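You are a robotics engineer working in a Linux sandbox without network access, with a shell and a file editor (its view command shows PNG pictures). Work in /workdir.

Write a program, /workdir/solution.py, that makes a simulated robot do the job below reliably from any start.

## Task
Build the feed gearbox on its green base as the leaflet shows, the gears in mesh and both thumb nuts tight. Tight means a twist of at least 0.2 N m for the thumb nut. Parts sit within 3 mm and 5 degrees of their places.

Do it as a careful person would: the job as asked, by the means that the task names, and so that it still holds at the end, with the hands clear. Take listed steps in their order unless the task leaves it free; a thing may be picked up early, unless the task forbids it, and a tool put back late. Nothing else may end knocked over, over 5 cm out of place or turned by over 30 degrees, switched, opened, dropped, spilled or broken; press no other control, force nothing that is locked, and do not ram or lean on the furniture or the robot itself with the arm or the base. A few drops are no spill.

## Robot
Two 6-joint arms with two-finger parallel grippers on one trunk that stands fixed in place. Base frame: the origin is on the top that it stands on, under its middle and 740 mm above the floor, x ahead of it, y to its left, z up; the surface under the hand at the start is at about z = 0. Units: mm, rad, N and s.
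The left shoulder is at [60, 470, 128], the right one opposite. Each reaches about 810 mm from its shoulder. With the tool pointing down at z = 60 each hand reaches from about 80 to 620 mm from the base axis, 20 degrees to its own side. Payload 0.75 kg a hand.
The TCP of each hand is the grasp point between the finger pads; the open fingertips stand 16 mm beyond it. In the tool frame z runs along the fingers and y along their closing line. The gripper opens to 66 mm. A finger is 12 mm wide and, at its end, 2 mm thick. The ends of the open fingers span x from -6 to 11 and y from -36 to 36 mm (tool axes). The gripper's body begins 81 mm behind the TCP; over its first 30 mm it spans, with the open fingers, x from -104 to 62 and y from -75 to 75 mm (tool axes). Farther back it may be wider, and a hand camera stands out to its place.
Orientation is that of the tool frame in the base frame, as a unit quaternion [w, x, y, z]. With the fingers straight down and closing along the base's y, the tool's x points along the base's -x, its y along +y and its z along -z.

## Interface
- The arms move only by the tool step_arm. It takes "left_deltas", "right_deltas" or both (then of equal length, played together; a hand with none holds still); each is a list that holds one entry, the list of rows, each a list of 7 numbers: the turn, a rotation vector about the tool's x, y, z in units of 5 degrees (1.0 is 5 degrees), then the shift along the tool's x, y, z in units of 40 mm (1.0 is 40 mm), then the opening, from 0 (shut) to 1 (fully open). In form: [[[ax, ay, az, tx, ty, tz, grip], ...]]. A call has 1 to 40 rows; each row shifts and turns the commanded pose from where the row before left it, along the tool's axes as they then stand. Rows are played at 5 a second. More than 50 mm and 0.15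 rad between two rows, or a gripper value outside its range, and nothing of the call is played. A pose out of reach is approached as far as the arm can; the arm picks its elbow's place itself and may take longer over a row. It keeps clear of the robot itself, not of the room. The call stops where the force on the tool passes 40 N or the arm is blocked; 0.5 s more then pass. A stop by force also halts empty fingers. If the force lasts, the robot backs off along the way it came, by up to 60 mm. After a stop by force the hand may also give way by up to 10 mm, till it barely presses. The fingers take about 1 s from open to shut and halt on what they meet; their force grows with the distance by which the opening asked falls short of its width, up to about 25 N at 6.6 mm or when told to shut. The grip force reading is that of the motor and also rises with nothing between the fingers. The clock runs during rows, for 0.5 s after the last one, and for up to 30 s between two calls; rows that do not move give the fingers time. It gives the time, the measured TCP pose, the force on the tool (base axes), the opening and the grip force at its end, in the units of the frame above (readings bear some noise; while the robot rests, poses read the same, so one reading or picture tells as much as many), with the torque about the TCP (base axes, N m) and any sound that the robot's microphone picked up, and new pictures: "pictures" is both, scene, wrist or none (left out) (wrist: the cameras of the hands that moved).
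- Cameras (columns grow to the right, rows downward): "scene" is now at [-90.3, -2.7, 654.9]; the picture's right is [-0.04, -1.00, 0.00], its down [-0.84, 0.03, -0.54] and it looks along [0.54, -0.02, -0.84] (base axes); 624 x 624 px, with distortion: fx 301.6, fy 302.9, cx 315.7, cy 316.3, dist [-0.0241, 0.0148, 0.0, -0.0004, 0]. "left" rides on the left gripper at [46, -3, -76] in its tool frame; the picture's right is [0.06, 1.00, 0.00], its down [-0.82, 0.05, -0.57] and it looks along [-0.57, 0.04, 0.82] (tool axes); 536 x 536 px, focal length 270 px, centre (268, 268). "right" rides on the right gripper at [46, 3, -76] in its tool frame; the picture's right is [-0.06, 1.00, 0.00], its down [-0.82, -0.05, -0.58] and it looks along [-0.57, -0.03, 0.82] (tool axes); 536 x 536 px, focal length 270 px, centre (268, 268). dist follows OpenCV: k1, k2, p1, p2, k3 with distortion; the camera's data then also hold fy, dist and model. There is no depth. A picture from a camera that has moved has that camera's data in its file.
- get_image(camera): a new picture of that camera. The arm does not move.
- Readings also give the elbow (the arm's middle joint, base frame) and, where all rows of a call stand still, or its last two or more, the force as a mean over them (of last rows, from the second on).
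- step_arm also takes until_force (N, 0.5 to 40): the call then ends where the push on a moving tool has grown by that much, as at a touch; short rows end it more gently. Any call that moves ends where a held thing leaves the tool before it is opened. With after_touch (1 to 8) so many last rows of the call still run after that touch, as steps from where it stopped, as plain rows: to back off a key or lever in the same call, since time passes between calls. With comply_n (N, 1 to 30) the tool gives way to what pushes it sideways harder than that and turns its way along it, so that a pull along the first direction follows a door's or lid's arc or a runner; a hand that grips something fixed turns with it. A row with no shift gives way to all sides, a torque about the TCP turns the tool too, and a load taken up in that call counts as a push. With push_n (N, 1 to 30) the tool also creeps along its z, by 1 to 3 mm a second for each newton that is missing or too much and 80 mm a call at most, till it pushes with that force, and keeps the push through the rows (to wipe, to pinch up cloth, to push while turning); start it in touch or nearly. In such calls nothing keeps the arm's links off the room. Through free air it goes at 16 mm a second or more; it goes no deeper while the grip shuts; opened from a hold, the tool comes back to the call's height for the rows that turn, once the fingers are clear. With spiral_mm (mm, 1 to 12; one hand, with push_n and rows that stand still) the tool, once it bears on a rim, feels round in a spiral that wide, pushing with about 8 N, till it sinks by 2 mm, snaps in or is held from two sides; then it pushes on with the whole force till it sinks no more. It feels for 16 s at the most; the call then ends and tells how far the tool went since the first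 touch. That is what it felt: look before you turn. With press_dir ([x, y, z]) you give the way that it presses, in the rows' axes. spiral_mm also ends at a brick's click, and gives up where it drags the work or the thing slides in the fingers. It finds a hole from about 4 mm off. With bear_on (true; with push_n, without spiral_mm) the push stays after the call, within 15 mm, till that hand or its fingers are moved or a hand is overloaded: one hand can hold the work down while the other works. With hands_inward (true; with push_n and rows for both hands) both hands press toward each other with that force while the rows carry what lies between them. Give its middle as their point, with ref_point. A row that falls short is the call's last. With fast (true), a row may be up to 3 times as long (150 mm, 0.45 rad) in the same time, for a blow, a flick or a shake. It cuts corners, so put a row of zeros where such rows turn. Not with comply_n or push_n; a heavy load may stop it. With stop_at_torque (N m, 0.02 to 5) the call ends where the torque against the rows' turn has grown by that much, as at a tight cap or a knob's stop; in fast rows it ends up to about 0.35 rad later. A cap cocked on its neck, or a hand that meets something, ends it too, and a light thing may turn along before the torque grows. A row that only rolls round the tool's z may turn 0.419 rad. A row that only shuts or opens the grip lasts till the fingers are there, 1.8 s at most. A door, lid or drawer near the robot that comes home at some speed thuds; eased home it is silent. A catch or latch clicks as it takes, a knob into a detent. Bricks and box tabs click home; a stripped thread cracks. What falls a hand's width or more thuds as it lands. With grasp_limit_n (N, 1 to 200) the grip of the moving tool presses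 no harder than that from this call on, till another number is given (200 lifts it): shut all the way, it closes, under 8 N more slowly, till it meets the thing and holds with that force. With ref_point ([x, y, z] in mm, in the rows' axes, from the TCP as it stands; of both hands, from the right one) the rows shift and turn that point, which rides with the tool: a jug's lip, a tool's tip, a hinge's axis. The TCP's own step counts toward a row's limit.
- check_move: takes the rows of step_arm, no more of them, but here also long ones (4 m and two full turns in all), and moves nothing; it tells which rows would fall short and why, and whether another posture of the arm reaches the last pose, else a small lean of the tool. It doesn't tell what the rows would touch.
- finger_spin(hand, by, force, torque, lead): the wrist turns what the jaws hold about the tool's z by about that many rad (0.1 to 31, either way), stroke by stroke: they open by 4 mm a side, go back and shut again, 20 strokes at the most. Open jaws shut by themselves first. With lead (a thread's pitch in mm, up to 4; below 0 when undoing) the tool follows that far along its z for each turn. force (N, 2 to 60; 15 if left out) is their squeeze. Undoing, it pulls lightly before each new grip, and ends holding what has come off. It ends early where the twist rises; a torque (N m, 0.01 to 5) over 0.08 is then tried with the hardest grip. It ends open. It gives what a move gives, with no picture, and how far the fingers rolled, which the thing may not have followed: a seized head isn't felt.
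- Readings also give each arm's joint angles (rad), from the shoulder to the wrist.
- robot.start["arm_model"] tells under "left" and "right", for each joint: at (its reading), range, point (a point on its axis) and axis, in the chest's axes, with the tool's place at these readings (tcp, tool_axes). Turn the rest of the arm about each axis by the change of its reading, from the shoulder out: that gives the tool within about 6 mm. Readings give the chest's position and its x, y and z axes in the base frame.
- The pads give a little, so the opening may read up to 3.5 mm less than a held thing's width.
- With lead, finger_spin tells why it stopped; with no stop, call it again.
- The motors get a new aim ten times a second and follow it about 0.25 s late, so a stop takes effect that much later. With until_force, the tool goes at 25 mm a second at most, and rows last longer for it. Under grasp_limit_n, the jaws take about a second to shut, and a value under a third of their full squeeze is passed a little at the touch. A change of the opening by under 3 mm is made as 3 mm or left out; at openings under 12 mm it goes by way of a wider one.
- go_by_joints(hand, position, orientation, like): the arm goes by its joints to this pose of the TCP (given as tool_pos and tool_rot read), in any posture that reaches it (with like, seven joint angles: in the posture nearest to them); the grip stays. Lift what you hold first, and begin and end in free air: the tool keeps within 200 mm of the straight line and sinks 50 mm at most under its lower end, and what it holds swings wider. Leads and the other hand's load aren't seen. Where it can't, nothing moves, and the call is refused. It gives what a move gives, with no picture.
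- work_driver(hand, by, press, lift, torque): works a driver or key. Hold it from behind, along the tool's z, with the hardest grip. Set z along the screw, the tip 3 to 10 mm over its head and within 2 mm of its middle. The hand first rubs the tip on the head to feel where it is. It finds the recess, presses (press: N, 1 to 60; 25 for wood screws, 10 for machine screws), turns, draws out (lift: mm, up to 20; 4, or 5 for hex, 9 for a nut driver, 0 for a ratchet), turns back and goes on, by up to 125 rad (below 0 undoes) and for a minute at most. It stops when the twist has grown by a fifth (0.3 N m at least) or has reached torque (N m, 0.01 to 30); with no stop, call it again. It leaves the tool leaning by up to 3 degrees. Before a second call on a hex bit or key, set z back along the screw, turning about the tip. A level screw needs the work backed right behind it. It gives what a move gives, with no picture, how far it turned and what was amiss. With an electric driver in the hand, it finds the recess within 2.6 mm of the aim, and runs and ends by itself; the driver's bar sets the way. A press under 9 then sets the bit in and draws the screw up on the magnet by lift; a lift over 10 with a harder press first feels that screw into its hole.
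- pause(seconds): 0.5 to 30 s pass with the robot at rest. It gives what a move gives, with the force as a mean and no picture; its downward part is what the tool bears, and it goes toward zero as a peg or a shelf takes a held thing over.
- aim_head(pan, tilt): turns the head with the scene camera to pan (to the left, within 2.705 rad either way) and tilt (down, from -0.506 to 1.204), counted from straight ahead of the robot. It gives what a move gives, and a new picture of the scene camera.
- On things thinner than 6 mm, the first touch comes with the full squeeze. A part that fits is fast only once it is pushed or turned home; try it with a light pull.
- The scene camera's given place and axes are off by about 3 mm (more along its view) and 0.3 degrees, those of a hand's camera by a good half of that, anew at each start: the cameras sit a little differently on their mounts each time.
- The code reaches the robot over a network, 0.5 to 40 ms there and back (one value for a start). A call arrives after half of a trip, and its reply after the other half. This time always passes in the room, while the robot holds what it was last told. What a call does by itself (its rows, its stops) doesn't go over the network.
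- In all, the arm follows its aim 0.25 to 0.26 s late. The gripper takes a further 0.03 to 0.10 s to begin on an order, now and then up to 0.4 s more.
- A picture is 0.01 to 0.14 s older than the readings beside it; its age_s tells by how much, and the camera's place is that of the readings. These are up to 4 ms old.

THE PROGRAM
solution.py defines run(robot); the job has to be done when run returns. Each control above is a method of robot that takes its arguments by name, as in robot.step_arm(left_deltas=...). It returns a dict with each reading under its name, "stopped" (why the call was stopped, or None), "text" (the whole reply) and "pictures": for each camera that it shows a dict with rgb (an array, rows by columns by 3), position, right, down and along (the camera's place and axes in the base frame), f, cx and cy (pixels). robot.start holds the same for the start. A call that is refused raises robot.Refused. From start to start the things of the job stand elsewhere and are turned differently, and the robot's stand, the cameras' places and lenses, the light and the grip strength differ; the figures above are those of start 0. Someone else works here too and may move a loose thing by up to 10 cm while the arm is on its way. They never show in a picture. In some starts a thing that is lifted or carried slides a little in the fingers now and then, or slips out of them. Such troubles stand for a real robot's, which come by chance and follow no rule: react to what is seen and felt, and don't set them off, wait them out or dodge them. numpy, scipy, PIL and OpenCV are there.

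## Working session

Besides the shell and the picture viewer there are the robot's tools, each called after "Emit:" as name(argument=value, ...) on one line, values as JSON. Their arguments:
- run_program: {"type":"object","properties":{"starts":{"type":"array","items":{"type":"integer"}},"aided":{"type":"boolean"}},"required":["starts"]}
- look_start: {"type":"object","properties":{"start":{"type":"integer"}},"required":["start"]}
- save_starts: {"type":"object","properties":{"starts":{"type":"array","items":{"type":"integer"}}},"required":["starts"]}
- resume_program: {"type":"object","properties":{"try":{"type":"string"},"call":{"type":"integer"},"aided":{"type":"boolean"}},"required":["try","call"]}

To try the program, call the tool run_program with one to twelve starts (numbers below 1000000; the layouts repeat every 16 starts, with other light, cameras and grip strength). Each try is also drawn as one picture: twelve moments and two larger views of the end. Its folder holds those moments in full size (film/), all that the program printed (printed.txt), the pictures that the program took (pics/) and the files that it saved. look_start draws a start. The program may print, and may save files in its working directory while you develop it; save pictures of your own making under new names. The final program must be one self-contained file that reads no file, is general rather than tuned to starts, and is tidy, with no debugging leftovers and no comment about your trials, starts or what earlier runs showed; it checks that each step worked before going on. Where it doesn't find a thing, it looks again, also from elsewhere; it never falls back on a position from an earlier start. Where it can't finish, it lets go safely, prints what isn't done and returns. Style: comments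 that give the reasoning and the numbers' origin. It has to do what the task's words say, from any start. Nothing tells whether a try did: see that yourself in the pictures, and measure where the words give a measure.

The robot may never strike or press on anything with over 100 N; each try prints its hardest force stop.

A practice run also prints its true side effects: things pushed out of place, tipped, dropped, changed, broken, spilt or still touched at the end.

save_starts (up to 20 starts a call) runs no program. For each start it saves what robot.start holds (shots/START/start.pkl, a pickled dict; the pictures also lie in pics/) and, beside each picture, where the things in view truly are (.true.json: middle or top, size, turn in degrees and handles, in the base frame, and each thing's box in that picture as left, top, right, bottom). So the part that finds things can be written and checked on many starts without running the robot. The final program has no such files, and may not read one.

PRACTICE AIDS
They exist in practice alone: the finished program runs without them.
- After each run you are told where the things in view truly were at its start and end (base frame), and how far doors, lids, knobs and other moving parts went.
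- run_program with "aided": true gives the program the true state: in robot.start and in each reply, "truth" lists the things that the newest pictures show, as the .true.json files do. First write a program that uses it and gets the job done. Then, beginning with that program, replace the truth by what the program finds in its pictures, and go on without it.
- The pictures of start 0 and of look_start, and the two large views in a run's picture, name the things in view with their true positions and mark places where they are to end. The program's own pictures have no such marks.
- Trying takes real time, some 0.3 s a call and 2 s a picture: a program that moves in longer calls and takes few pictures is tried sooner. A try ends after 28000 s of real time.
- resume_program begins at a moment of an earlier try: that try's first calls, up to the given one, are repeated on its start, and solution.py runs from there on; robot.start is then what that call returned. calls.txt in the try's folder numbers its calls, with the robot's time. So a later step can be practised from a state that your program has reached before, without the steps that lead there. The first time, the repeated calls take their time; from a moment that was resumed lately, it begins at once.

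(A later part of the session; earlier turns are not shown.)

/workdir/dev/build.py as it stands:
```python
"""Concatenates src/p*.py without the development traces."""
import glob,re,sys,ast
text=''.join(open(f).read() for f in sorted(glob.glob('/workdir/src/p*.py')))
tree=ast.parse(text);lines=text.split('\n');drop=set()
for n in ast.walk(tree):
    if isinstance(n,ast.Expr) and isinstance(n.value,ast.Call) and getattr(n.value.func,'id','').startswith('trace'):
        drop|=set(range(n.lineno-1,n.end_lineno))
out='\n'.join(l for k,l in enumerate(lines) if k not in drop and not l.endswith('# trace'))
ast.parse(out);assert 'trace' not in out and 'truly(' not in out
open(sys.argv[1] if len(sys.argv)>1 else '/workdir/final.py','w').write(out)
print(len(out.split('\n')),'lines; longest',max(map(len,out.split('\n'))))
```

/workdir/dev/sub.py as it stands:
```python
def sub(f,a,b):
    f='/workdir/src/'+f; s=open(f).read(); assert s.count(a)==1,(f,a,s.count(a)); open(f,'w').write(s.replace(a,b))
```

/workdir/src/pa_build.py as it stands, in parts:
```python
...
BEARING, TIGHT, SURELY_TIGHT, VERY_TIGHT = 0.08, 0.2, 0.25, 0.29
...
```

```bash
cd /workdir; grep -n "def screw_on" -A110 src/pa_build.py src/p*.py | head -220
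```

```text
src/pa_build.py:309:    def screw_on(self, arm, place):
src/pa_build.py-310-        """Turns the nut down stroke by stroke, looking at it before each new grip, until it is tight."""
src/pa_build.py-311-        tools = self.stroke_range(arm, place)
src/pa_build.py-312-        # The last 0.5 rad of the range are kept for tightening; a call has room for 3.9 rad.
src/pa_build.py-313-        stroke = np.clip(0.1 * (len(tools) - 6), 0.3, 3.9)
src/pa_build.py-314-        height, drags, twists, limit = min(self.offset(arm, place)[2], place.depth - 1), [0.1], [], 0.05
src/pa_build.py-315-        nut, arm.part = arm.part, None
src/pa_build.py-316-        nut.place, nut.pose = place, arm.tool @ arm.hold
src/pa_build.py-317-        trace_state("nut", self, arm, place, nut)
src/pa_build.py-318-        # The thread takes about 40 rad. Once the nut bears, it is only turned in small steps.
src/pa_build.py-319-        for _ in range(int(60 / stroke) + 6):
src/pa_build.py-320-            gripped, bears = arm.tool[:3, 3], bool(twists)
src/pa_build.py-321-            if not bears:
src/pa_build.py-322-                # Slowly, as a stop takes 0.25 s to act, and 0.2 rad past the seat the pads would slip.
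src/pa_build.py-323-                drag = self.turn_nut(arm, stroke, 0.1, stop_at_torque=limit)
src/pa_build.py-324-                trace("stroke", None, (), limit, drag, arm.tool[:3, 3] - gripped, arm.gap, bool(arm.reply["stopped"]))
src/pa_build.py-325-                bears = arm.reply["stopped"] or drag > np.median(drags) + BEARING
src/pa_build.py-326-                drags += [] if bears else [abs(drag)]
src/pa_build.py-327-            self.check_nut_grip(arm, gripped)
src/pa_build.py-328-            twist = self.tighten(arm, np.median(drags)) if bears else 0.0
src/pa_build.py-329-            if bears and twist < BEARING:
src/pa_build.py-330-                limit = min(limit + 0.03, 0.11)     # it was only a rough spot in the thread
src/pa_build.py-331-            # A nut that bears can't turn to suit the pads, so they come back by a whole number of flats.
src/pa_build.py-332-            askew = yaw_of(inverse(tools[0]) @ arm.tool) % FLAT if twist > BEARING else 0.0
src/pa_build.py-333-            start = pose(arm.tool[:3, 3], (tools[0] @ upright([0, 0, 0], askew))[:3, :3])
src/pa_build.py-334-            arm.grip(open_gap("nut", 5))
src/pa_build.py-335-            back = arm.angles_for(start)[0] - arm.angles
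src/pa_build.py-336-            arm.follow(arm.angles + np.linspace(0, 1, int(np.abs(back).max() / 0.14) + 6)[1:, None] * back, pictures="wrist")
src/pa_build.py-337-            seen = self.measure_fitted(self.register(arm), nut, height=max(height - THREAD * stroke, 0))
src/pa_build.py-338-            height = (inverse(place.pose) @ seen.pose)[2, 3]
src/pa_build.py-339-            trace("nut seen", None, (), seen.score, (inverse(place.pose) @ seen.pose)[:3, 3], twist, truly("nut", seen.pose))
src/pa_build.py-340-            if seen.score < 0.4:
src/pa_build.py-341-                raise Trouble("it can't be made out on its stud")
src/pa_build.py-342-            nut.pose = seen.pose
src/pa_build.py-343-            # A nut that binds at the top of its thread gives twist as well, but it is seen
src/pa_build.py-344-            # about 7 mm over the plate, and a seated one at most 2 mm.
src/pa_build.py-345-            twists = twists + [twist] if twist > BEARING and height < 4 else []
src/pa_build.py-346-            if twists and (twist > SURELY_TIGHT or len(twists) == 3):
src/pa_build.py-347-                if max(twists) <= TIGHT:
src/pa_build.py-348-                    self.doubts.append(f"one nut took only {max(twists):.2f} N m before the pads slipped")
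src/pa_build.py-349-                self.note_fitted(nut, nut.pose)
src/pa_build.py-350-                return arm.lift(45)
src/pa_build.py-351-            start[:3, 3] = carry(nut.pose, GRIPS["nut"][1] * UP) - start[:3, :3] @ pinch_point("nut")
src/pa_build.py-352-            arm.come_down(start, (), pinch_point("nut"), 0.8)
src/pa_build.py-353-            arm.grip(0)
src/pa_build.py-354-            self.check_nut_grip(arm, start[:3, 3])
src/pa_build.py-355-        raise Trouble("it did not become tight")
src/pa_build.py-356-
src/pa_build.py-357-    def check_nut_grip(self, arm, gripped):
src/pa_build.py-358-        """Fingers that have left the nut's middle would push the loose base about by the nut."""
src/pa_build.py-359-        if arm.gap < GRIPS["nut"][0] - 2 or np.linalg.norm(arm.tool[:2, 3] - gripped[:2]) > 6:
src/pa_build.py-360-            raise Trouble("the fingers have come off it")
src/pa_build.py-361-
src/pa_build.py-362-    # ---------------------------------------------------------------- the whole job
src/pa_build.py-363-
src/pa_build.py-364-    def release(self, place):
src/pa_build.py-365-        """Opens the hands and raises them clear. A part that has entered is let go where it is,
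src/pa_build.py-366-        and returned: drawn off again, it could bind and bring its shaft along. Any other is kept."""
src/pa_build.py-367-        left = None
src/pa_build.py-368-        for arm in self.arms:
src/pa_build.py-369-            if arm.part:
src/pa_build.py-370-                offset = self.offset(arm, place)
src/pa_build.py-371-                if np.hypot(*offset[:2]) < 6 and offset[2] < place.depth - 3:
src/pa_build.py-372-                    left, arm.part = arm.part, None
src/pa_build.py-373-                    left.pose = arm.tool @ arm.hold
src/pa_build.py-374-            if arm.opening == 0 and not arm.part:
src/pa_build.py-375-                arm.grip(max(arm.gap + 8, open_gap(place.kind, 4)))
src/pa_build.py-376-                arm.lift(20 if place.kind == "shaft" else 45, pictures="wrist")
src/pa_build.py-377-            elif arm.tool[2, 3] < 120:
src/pa_build.py-378-                arm.lift(45)
src/pa_build.py-379-        return left
src/pa_build.py-380-
src/pa_build.py-381-    def put_down(self, place):
src/pa_build.py-382-        """Stands what a hand still holds on the table, so that it can be taken in a fresh grip."""
src/pa_build.py-383-        for arm in self.arms:
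src/pa_build.py-384-            if arm.part and arm.part.tumbled:
src/pa_build.py-385-                self.stand_up(arm)
src/pa_build.py-386-            elif arm.part:
src/pa_build.py-387-                arm.part.pose = arm.tool @ arm.hold
src/pa_build.py-388-                spots = (spot for spot in self.free_spots(arm.part, place)
src/pa_build.py-389-                         if self.best_yaw(arm, spot, yaws_for(spot.kind)) is not None)
src/pa_build.py-390-                self.set_aside(arm, first_of(spots, f"there is no room to put the {place.kind} down"))
src/pa_build.py-391-
src/pa_build.py-392-    def fit_part(self, place):
src/pa_build.py-393-        """Fits a part and checks it. Each round goes on from wherever the one before has left it."""
src/pa_build.py-394-        self.place, arm, troubled, searches = place, None, False, 0
src/pa_build.py-395-        for attempt in range(12):
src/pa_build.py-396-            try:
src/pa_build.py-397-                left = self.release(place) if attempt else None
src/pa_build.py-398-                if troubled:
src/pa_build.py-399-                    self.survey()
src/pa_build.py-400-                troubled = False
src/pa_build.py-401-                self.put_down(place)
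src/pa_build.py-402-                part = arm and self.find_at(arm, place, left)
src/pa_build.py-403-                if not part:
src/pa_build.py-404-                    arm = None      # nothing is at the place, even if the next line fails
src/pa_build.py-405-                    arm = self.fetch(place)
src/pa_build.py-406-                    self.enter(arm, place)
src/pa_build.py-407-                elif place.kind != "nut" and (part.pose - place.pose)[2, 3] < SEATED:
src/pa_build.py-408-                    return self.note_fitted(part, part.pose)
src/pa_build.py-409-                else:
src/pa_build.py-410-                    self.take_again(arm, part)
src/pa_build.py-411-                if place.kind == "nut":
src/pa_build.py-412-                    return self.screw_on(arm, place)
src/pa_build.py-413-                self.seat(arm, place)
src/pa_build.py-414-            except (Trouble, self.robot.Refused) as trouble:
src/pa_build.py-415-                trace("TROUBLE", None, (), trouble)
src/pa_build.py-416-                print(f"Trouble with the {place.kind}: {trouble}.")
src/pa_build.py-417-                troubled = True
src/pa_build.py-418-                trace_state("trouble", self, place)
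src/pa_build.py-419-                searches += str(trouble) == NOT_FOUND
--
src/pa_build.py:309:    def screw_on(self, arm, place):
src/pa_build.py-310-        """Turns the nut down stroke by stroke, looking at it before each new grip, until it is tight."""
src/pa_build.py-311-        tools = self.stroke_range(arm, place)
src/pa_build.py-312-        # The last 0.5 rad of the range are kept for tightening; a call has room for 3.9 rad.
src/pa_build.py-313-        stroke = np.clip(0.1 * (len(tools) - 6), 0.3, 3.9)
src/pa_build.py-314-        height, drags, twists, limit = min(self.offset(arm, place)[2], place.depth - 1), [0.1], [], 0.05
src/pa_build.py-315-        nut, arm.part = arm.part, None
src/pa_build.py-316-        nut.place, nut.pose = place, arm.tool @ arm.hold
src/pa_build.py-317-        trace_state("nut", self, arm, place, nut)
src/pa_build.py-318-        # The thread takes about 40 rad. Once the nut bears, it is only turned in small steps.
src/pa_build.py-319-        for _ in range(int(60 / stroke) + 6):
src/pa_build.py-320-            gripped, bears = arm.tool[:3, 3], bool(twists)
src/pa_build.py-321-            if not bears:
src/pa_build.py-322-                # Slowly, as a stop takes 0.25 s to act, and 0.2 rad past the seat the pads would slip.
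src/pa_build.py-323-                drag = self.turn_nut(arm, stroke, 0.1, stop_at_torque=limit)
src/pa_build.py-324-                trace("stroke", None, (), limit, drag, arm.tool[:3, 3] - gripped, arm.gap, bool(arm.reply["stopped"]))
src/pa_build.py-325-                bears = arm.reply["stopped"] or drag > np.median(drags) + BEARING
src/pa_build.py-326-                drags += [] if bears else [abs(drag)]
src/pa_build.py-327-            self.check_nut_grip(arm, gripped)
src/pa_build.py-328-            twist = self.tighten(arm, np.median(drags)) if bears else 0.0
src/pa_build.py-329-            if bears and twist < BEARING:
src/pa_build.py-330-                limit = min(limit + 0.03, 0.11)     # it was only a rough spot in the thread
src/pa_build.py-331-            # A nut that bears can't turn to suit the pads, so they come back by a whole number of flats.
src/pa_build.py-332-            askew = yaw_of(inverse(tools[0]) @ arm.tool) % FLAT if twist > BEARING else 0.0
src/pa_build.py-333-            start = pose(arm.tool[:3, 3], (tools[0] @ upright([0, 0, 0], askew))[:3, :3])
src/pa_build.py-334-            arm.grip(open_gap("nut", 5))
src/pa_build.py-335-            back = arm.angles_for(start)[0] - arm.angles
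src/pa_build.py-336-            arm.follow(arm.angles + np.linspace(0, 1, int(np.abs(back).max() / 0.14) + 6)[1:, None] * back, pictures="wrist")
src/pa_build.py-337-            seen = self.measure_fitted(self.register(arm), nut, height=max(height - THREAD * stroke, 0))
src/pa_build.py-338-            height = (inverse(place.pose) @ seen.pose)[2, 3]
src/pa_build.py-339-            trace("nut seen", None, (), seen.score, (inverse(place.pose) @ seen.pose)[:3, 3], twist, truly("nut", seen.pose))
src/pa_build.py-340-            if seen.score < 0.4:
src/pa_build.py-341-                raise Trouble("it can't be made out on its stud")
src/pa_build.py-342-            nut.pose = seen.pose
src/pa_build.py-343-            # A nut that binds at the top of its thread gives twist as well, but it is seen
src/pa_build.py-344-            # about 7 mm over the plate, and a seated one at most 2 mm.
src/pa_build.py-345-            twists = twists + [twist] if twist > BEARING and height < 4 else []
src/pa_build.py-346-            if twists and (twist > SURELY_TIGHT or len(twists) == 3):
src/pa_build.py-347-                if max(twists) <= TIGHT:
src/pa_build.py-348-                    self.doubts.append(f"one nut took only {max(twists):.2f} N m before the pads slipped")
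src/pa_build.py-349-                self.note_fitted(nut, nut.pose)
src/pa_build.py-350-                return arm.lift(45)
src/pa_build.py-351-            start[:3, 3] = carry(nut.pose, GRIPS["nut"][1] * UP) - start[:3, :3] @ pinch_point("nut")
src/pa_build.py-352-            arm.come_down(start, (), pinch_point("nut"), 0.8)
src/pa_build.py-353-            arm.grip(0)
src/pa_build.py-354-            self.check_nut_grip(arm, start[:3, 3])
src/pa_build.py-355-        raise Trouble("it did not become tight")
src/pa_build.py-356-
src/pa_build.py-357-    def check_nut_grip(self, arm, gripped):
src/pa_build.py-358-        """Fingers that have left the nut's middle would push the loose base about by the nut."""
src/pa_build.py-359-        if arm.gap < GRIPS["nut"][0] - 2 or np.linalg.norm(arm.tool[:2, 3] - gripped[:2]) > 6:
src/pa_build.py-360-            raise Trouble("the fingers have come off it")
src/pa_build.py-361-
src/pa_build.py-362-    # ---------------------------------------------------------------- the whole job
src/pa_build.py-363-
src/pa_build.py-364-    def release(self, place):
src/pa_build.py-365-        """Opens the hands and raises them clear. A part that has entered is let go where it is,
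src/pa_build.py-366-        and returned: drawn off again, it could bind and bring its shaft along. Any other is kept."""
src/pa_build.py-367-        left = None
src/pa_build.py-368-        for arm in self.arms:
src/pa_build.py-369-            if arm.part:
src/pa_build.py-370-                offset = self.offset(arm, place)
src/pa_build.py-371-                if np.hypot(*offset[:2]) < 6 and offset[2] < place.depth - 3:
src/pa_build.py-372-                    left, arm.part = arm.part, None
src/pa_build.py-373-                    left.pose = arm.tool @ arm.hold
src/pa_build.py-374-            if arm.opening == 0 and not arm.part:
src/pa_build.py-375-                arm.grip(max(arm.gap + 8, open_gap(place.kind, 4)))
src/pa_build.py-376-                arm.lift(20 if place.kind == "shaft" else 45, pictures="wrist")
src/pa_build.py-377-            elif arm.tool[2, 3] < 120:
src/pa_build.py-378-                arm.lift(45)
src/pa_build.py-379-        return left
src/pa_build.py-380-
src/pa_build.py-381-    def put_down(self, place):
src/pa_build.py-382-        """Stands what a hand still holds on the table, so that it can be taken in a fresh grip."""
src/pa_build.py-383-        for arm in self.arms:
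src/pa_build.py-384-            if arm.part and arm.part.tumbled:
src/pa_build.py-385-                self.stand_up(arm)
src/pa_build.py-386-            elif arm.part:
src/pa_build.py-387-                arm.part.pose = arm.tool @ arm.hold
src/pa_build.py-388-                spots = (spot for spot in self.free_spots(arm.part, place)
src/pa_build.py-389-                         if self.best_yaw(arm, spot, yaws_for(spot.kind)) is not None)
src/pa_build.py-390-                self.set_aside(arm, first_of(spots, f"there is no room to put the {place.kind} down"))
src/pa_build.py-391-
src/pa_build.py-392-    def fit_part(self, place):
src/pa_build.py-393-        """Fits a part and checks it. Each round goes on from wherever the one before has left it."""
src/pa_build.py-394-        self.place, arm, troubled, searches = place, None, False, 0
src/pa_build.py-395-        for attempt in range(12):
src/pa_build.py-396-            try:
src/pa_build.py-397-                left = self.release(place) if attempt else None
src/pa_build.py-398-                if troubled:
src/pa_build.py-399-                    self.survey()
src/pa_build.py-400-                troubled = False
src/pa_build.py-401-                self.put_down(place)
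src/pa_build.py-402-                part = arm and self.find_at(arm, place, left)
src/pa_build.py-403-                if not part:
src/pa_build.py-404-                    arm = None      # nothing is at the place, even if the next line fails
src/pa_build.py-405-                    arm = self.fetch(place)
src/pa_build.py-406-                    self.enter(arm, place)
src/pa_build.py-407-                elif place.kind != "nut" and (part.pose - place.pose)[2, 3] < SEATED:
src/pa_build.py-408-                    return self.note_fitted(part, part.pose)
src/pa_build.py-409-                else:
src/pa_build.py-410-                    self.take_again(arm, part)
src/pa_build.py-411-                if place.kind == "nut":
src/pa_build.py-412-                    return self.screw_on(arm, place)
src/pa_build.py-413-                self.seat(arm, place)
src/pa_build.py-414-            except (Trouble, self.robot.Refused) as trouble:
src/pa_build.py-415-                trace("TROUBLE", None, (), trouble)
src/pa_build.py-416-                print(f"Trouble with the {place.kind}: {trouble}.")
```

```bash
cd /workdir; sed -n 255,308p src/pa_build.py; grep -n "TIGHT\|BEARING" src/*.py | head -20; sed -n 419,466p src/pa_build.py
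```

```text
            return shifted(self.stroke_range(arm, part.place)[0], (part.pose - part.place.pose)[:3, 3])
        plan = self.plan(part, part.place, [arm])
        if not plan:
            raise Trouble(f"the hand has no room to take the {part.kind} again")
        return plan[2]

    def take_again(self, arm, part):
        """Grips a part that has stopped short of its seat."""
        trace("AGAIN")
        tool = self.grip_at(arm, part)
        arm.grip(open_gap(part.kind, 5))
        self.travel(arm, shifted(tool, LOOK_HEIGHT * UP))
        arm.follow(arm.line(shifted(tool, 24 * UP), 10))
        with self.trying(tool):
            self.close_on(arm, part, tool)
        arm.settle()

    # ---------------------------------------------------------------- the nuts

    def stroke_range(self, arm, place):
        """Tool poses at the nut, 0.1 rad apart in the sense that tightens, through the longest
        stretch in which the wrist can roll and the hand has room."""
        middle = place.pose @ grip_pose("nut", 0, 0)
        rolled = arm.angles_for(middle)[0] @ arm.roll
        tools = np.array([middle @ upright([0, 0, 0], angle - rolled) for angle in np.arange(-2.4, 2.41, 0.1)])
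        free = room_for_hand(self.things(), tools, open_gap("nut", 5)) > 2
        stretches, count = ndimage.label(free)
        if count == 0:
            raise Trouble("the hand has no room to turn the nut")
        return tools[stretches == np.bincount(stretches)[1:].argmax() + 1]

    def turn_nut(self, arm, angle, step, **options):
        count = max(round(angle / step), 1)
        turns = angle * np.arange(1, count + 1) / count
        tools = [shifted(arm.tool @ upright([0, 0, 0], turned), -THREAD * turned * UP) for turned in turns]
        arm.follow(arm.angles_for(tools, arm.angles + np.outer(turns, arm.roll))[0], **options)
        return arm.reply[arm.side + "_wrist_torque"][2]

    def tighten(self, arm, drag):
        """Adds twist in small steps, and returns the most that the nut has had. Pads that slip
        ride up on the knurls and walk off the nut, so it ends at the first signs of that."""
        start, twists, gaps = arm.tool[:3, 3], [0.0], [arm.gap]
        for step in range(14):
            twists.append(self.turn_nut(arm, 0.035, 0.035, rest=2) - drag)
            gaps.append(arm.gap)
            trace("twist", None, (), twists[-1], arm.tool[:3, 3], arm.gap)
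            most = np.convolve(twists, [0.5, 0.5], "valid").max()      # of two readings, against their noise
            # Pads that have closed on the knurls' crests give no twist until they have slid off them.
            running_free = step >= 4 and most < BEARING and arm.gap > gaps[-4] - 0.15
            slipping = arm.gap > min(gaps) + 0.55 or np.linalg.norm(arm.tool[:3, 3] - start) > 1.5
            if most > VERY_TIGHT or running_free or slipping:
                break
        return most

src/pa_build.py:25:BEARING, TIGHT, SURELY_TIGHT, VERY_TIGHT = 0.08, 0.2, 0.25, 0.29
src/pa_build.py:303:            running_free = step >= 4 and most < BEARING and arm.gap > gaps[-4] - 0.15
src/pa_build.py:305:            if most > VERY_TIGHT or running_free or slipping:
src/pa_build.py:325:                bears = arm.reply["stopped"] or drag > np.median(drags) + BEARING
src/pa_build.py:329:            if bears and twist < BEARING:
src/pa_build.py:332:            askew = yaw_of(inverse(tools[0]) @ arm.tool) % FLAT if twist > BEARING else 0.0
src/pa_build.py:345:            twists = twists + [twist] if twist > BEARING and height < 4 else []
src/pa_build.py:346:            if twists and (twist > SURELY_TIGHT or len(twists) == 3):
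src/pa_build.py:347:                if max(twists) <= TIGHT:
                searches += str(trouble) == NOT_FOUND
                if searches == 2:   # the whole table has been gone over twice
                    break
        raise Trouble(f"the {place.kind} could not be fitted")

    def prepare(self):
        """Finds the base, if need be with the head turned, and calibrates both arms on it."""
        for pan in (0, 0.35, -0.35):
            if "base" not in self.large:
                with contextlib.suppress(Trouble):
                    self.survey(pan)
        if "base" not in self.large:
            raise Trouble("the base was not found")
        for arm in self.arms:
            self.calibrate(arm)

    def build(self):
        """Fits what is not fitted yet, in the leaflet's order."""
        for kind, x, z, entry in STEPS[len(self.fitted):]:
            trace_state(f"step{len(self.fitted)}", self)
            self.fit_part(Place(kind, pose([x, 0, z]), self.base, entry - z))

    def withdraw(self):
        """Leaves the hands empty and clear, however far the job has got. A step that fails does
        not keep the next one from being tried."""
        steps = [functools.partial(self.park, arm) for arm in self.arms]
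        if self.place and len(self.fitted) < len(STEPS):
            steps = [functools.partial(step, self.place) for step in (self.release, self.put_down)] + steps
        for step in steps:
            try:
                step()
            except (Trouble, self.robot.Refused) as trouble:
                print(f"While clearing the hands: {trouble}.")


def run(robot):
    builder = Builder(robot)
    try:
        builder.prepare()
        builder.build()
        trace("DONE")
        print(f"The gearbox is built, but {' and '.join(builder.doubts)}." if builder.doubts
              else "The gearbox is built, with both nuts tight.")
    except (Trouble, robot.Refused) as trouble:
        trace("EXC", None, (), trouble)
        missing = ", ".join(kind for kind, *_ in STEPS[len(builder.fitted):])
        print(f"The job is not finished, as {trouble}. Not fitted: {missing}.")
    builder.withdraw()
```

```bash
cd /workdir; ls runs | tail -30; cat /tmp/chk.py; echo ------; cat /tmp/chk2.py; echo -----; cat dev/sumry.sh; diff dev/src_c src
```

```text
052_start1026
052_start1027
052_start1028
052_start1029
052_start1030
052_start1031
052_start1032
052_start1033
052_start1034
052_start1035
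053_start1024
054_start1
054_start11
054_start2
054_start3
054_start4
054_start9
055_start9
056_start1036
056_start1037
056_start1038
056_start1039
056_start1040
056_start1041
056_start1042
056_start1043
056_start1044
056_start1045
056_start1046
056_start1047
import glob,json,sys,re,numpy as np,cv2
exec(open('/workdir/dev/final_c.py').read())
run=sys.argv[1];tiles=[];ends=[]
for d in sorted(glob.glob(f'/workdir/runs/{run}_start*')):
    fs=sorted(glob.glob(d+'/pics/*.png'))
    # the base's place: under the last hand picture's nut, taken from the printed end state is not available, so use the camera data
    before=[fs[i-1] for i,f in enumerate(fs) if 'scene' in f and i and 'scene' not in fs[i-1]]
    print(d[-4:],len(before),[b.split('/')[-1][:5] for b in before])
------
import glob,json,numpy as np,cv2
pick={1024:('211_r',130,100),1025:('192_r',230,0),1026:('206_r',230,100),1027:('200_r',230,0),1028:('187_r',230,100),1029:('208_r',230,0),1030:('186_r',230,-100),1031:('210_r',230,0),1032:('203_r',230,0),1033:('197_r',230,50),1034:('183_r',230,0),1035:('190_r',230,0)}
T=[]
for s,(p,x,y) in pick.items():
    f=glob.glob(f'runs/052_start{s}/pics/{p}*.png')[0];c=json.load(open(f[:-4]+'.json'));im=cv2.imread(f)
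    d=np.array([x,y,38.])-c['position'];z=d@c['along'];u=c['cx']+c['f']*(d@c['right'])/z;v=c['cy']+c['f']*(d@c['down'])/z
    h=135;M=np.array([[1.5,0,200-1.5*u],[0,1.5,150-1.5*v]]);t=cv2.warpAffine(im,M,(400,300),flags=cv2.INTER_CUBIC)
    t=np.uint8(np.clip((t/255.)**0.7*255,0,255));cv2.putText(t,str(s),(4,18),0,0.6,(0,255,255),2);T.append(t)
cv2.imwrite('/tmp/m.png',np.vstack([np.hstack(T[i:i+4]) for i in (0,4,8)]))
-----
#!/bin/bash
# one summary per try
for d in /workdir/runs/$1*; do echo "== $(basename $d) $(grep -c DONE $d/trace.txt) $(tail -1 $d/calls.txt | cut -d' ' -f1-2)"; grep -a "TROUBLE\|SLID\|MISSED\|LEDGE\|JAMMED\|HIGH\|FAILED\|Error\|Trouble:" $d/trace.txt | sed 's/  */ /g' | cut -c1-${2:-150} | head -${3:-8}; done
diff dev/src_c/p5_room.py src/p5_room.py
79c79
<         (first, last), reached = arm.angles_for(vias, both)
---
>         angles, reached = arm.angles_for(vias, both)
81a82,83
>         # The wrist may not have the roll to keep the hand's yaw at these points; then the yaw gives way.
>         first, last = np.clip(angles, arm.limits[0] + 0.12, arm.limits[1] - 0.12)
diff dev/src_c/p9_handling.py src/p9_handling.py
39a40,42
>         # Heights are measured to about 2 mm. What a part stands on is never above it, so the
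>         # fingertips' room is judged without that error.
>         too_low = np.clip(self.support(part.middle) - part.pose[2, 3], 0, 3) * (lean_of(part.pose) < 5 * DEG)
42c45
<             merit = self.merit(arm, self.things(), tools, taking_gap(part), LOOK_HEIGHT)
---
>             merit = self.merit(arm, self.things(), pose(too_low * UP) @ tools, taking_gap(part), LOOK_HEIGHT)
258c261,263
<         for way in map(heading, np.arange(24) * np.pi / 12):
---
>         # The long plate only goes straight when it is pushed square to an edge.
>         bearings = yaw_of(start) + np.arange(4) * np.pi / 2 if part.kind == "plate" else np.arange(24) * np.pi / 12
>         for way in map(heading, bearings):
278c283,284
<         options = (option for length in (35, 65, 100) for option in sorted(self.pushes(part, length), key=lambda o: -o[0]))
---
>         options = (option for length in (35, 65, 100, 140)
>                    for option in sorted(self.pushes(part, length), key=lambda option: -option[0]))
diff dev/src_c/pa_build.py src/pa_build.py
65c65,66
<                 seen, middle, view = part in self.identified, part.middle, self.view_of(part.middle)
---
>                 seen, middle = part in self.identified or part.kind == "plate", part.middle
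>                 view = self.view_of(middle)
243c244
<         # The edges of an empty place can agree by up to 0.55; a higher reading has to fit clearly better.
---
>         # A reading above the seat has to fit clearly better.
248c249,250
<         return part if seen.score > (0.35 if left else 0.6) else None
---
>         # An empty place agrees by up to 0.4, but a hole of the plate with a shaft in it by 0.65, against a bush's 0.9.
>         return part if seen.score > (0.35 if left else 0.75 if part.kind == "bush" else 0.48) else None
```

```bash
cd /workdir; cat > /tmp/e.py <<'EOF'
exec(open('/workdir/dev/sub.py').read())
sub('pa_build.py','''            if twists and (twist > SURELY_TIGHT or len(twists) == 3):
''','''            # Pads that slip early give too little, so a nut that is not tight yet gets two more grips.
            if twists and (twist > SURELY_TIGHT or len(twists) >= (3 if max(twists) > TIGHT else 5)):
''')
EOF
python3 /tmp/e.py; python3 dev/build.py solution.py; cp solution.py dev/final_d.py; rm -rf dev/src_d; cp -r src dev/src_d; python3 -c "import solution; print('ok')"; rm -rf __pycache__; python3 -m pyflakes solution.py 2>&1 | head; grep -n "open(\|pickle\|truth\|imwrite\|start0\|trial\|earlier run" solution.py; diff dev/final_c.py solution.py | wc -l
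```

```text
2402 lines; longest 128
ok
python3.13: No module named pyflakes
45
```

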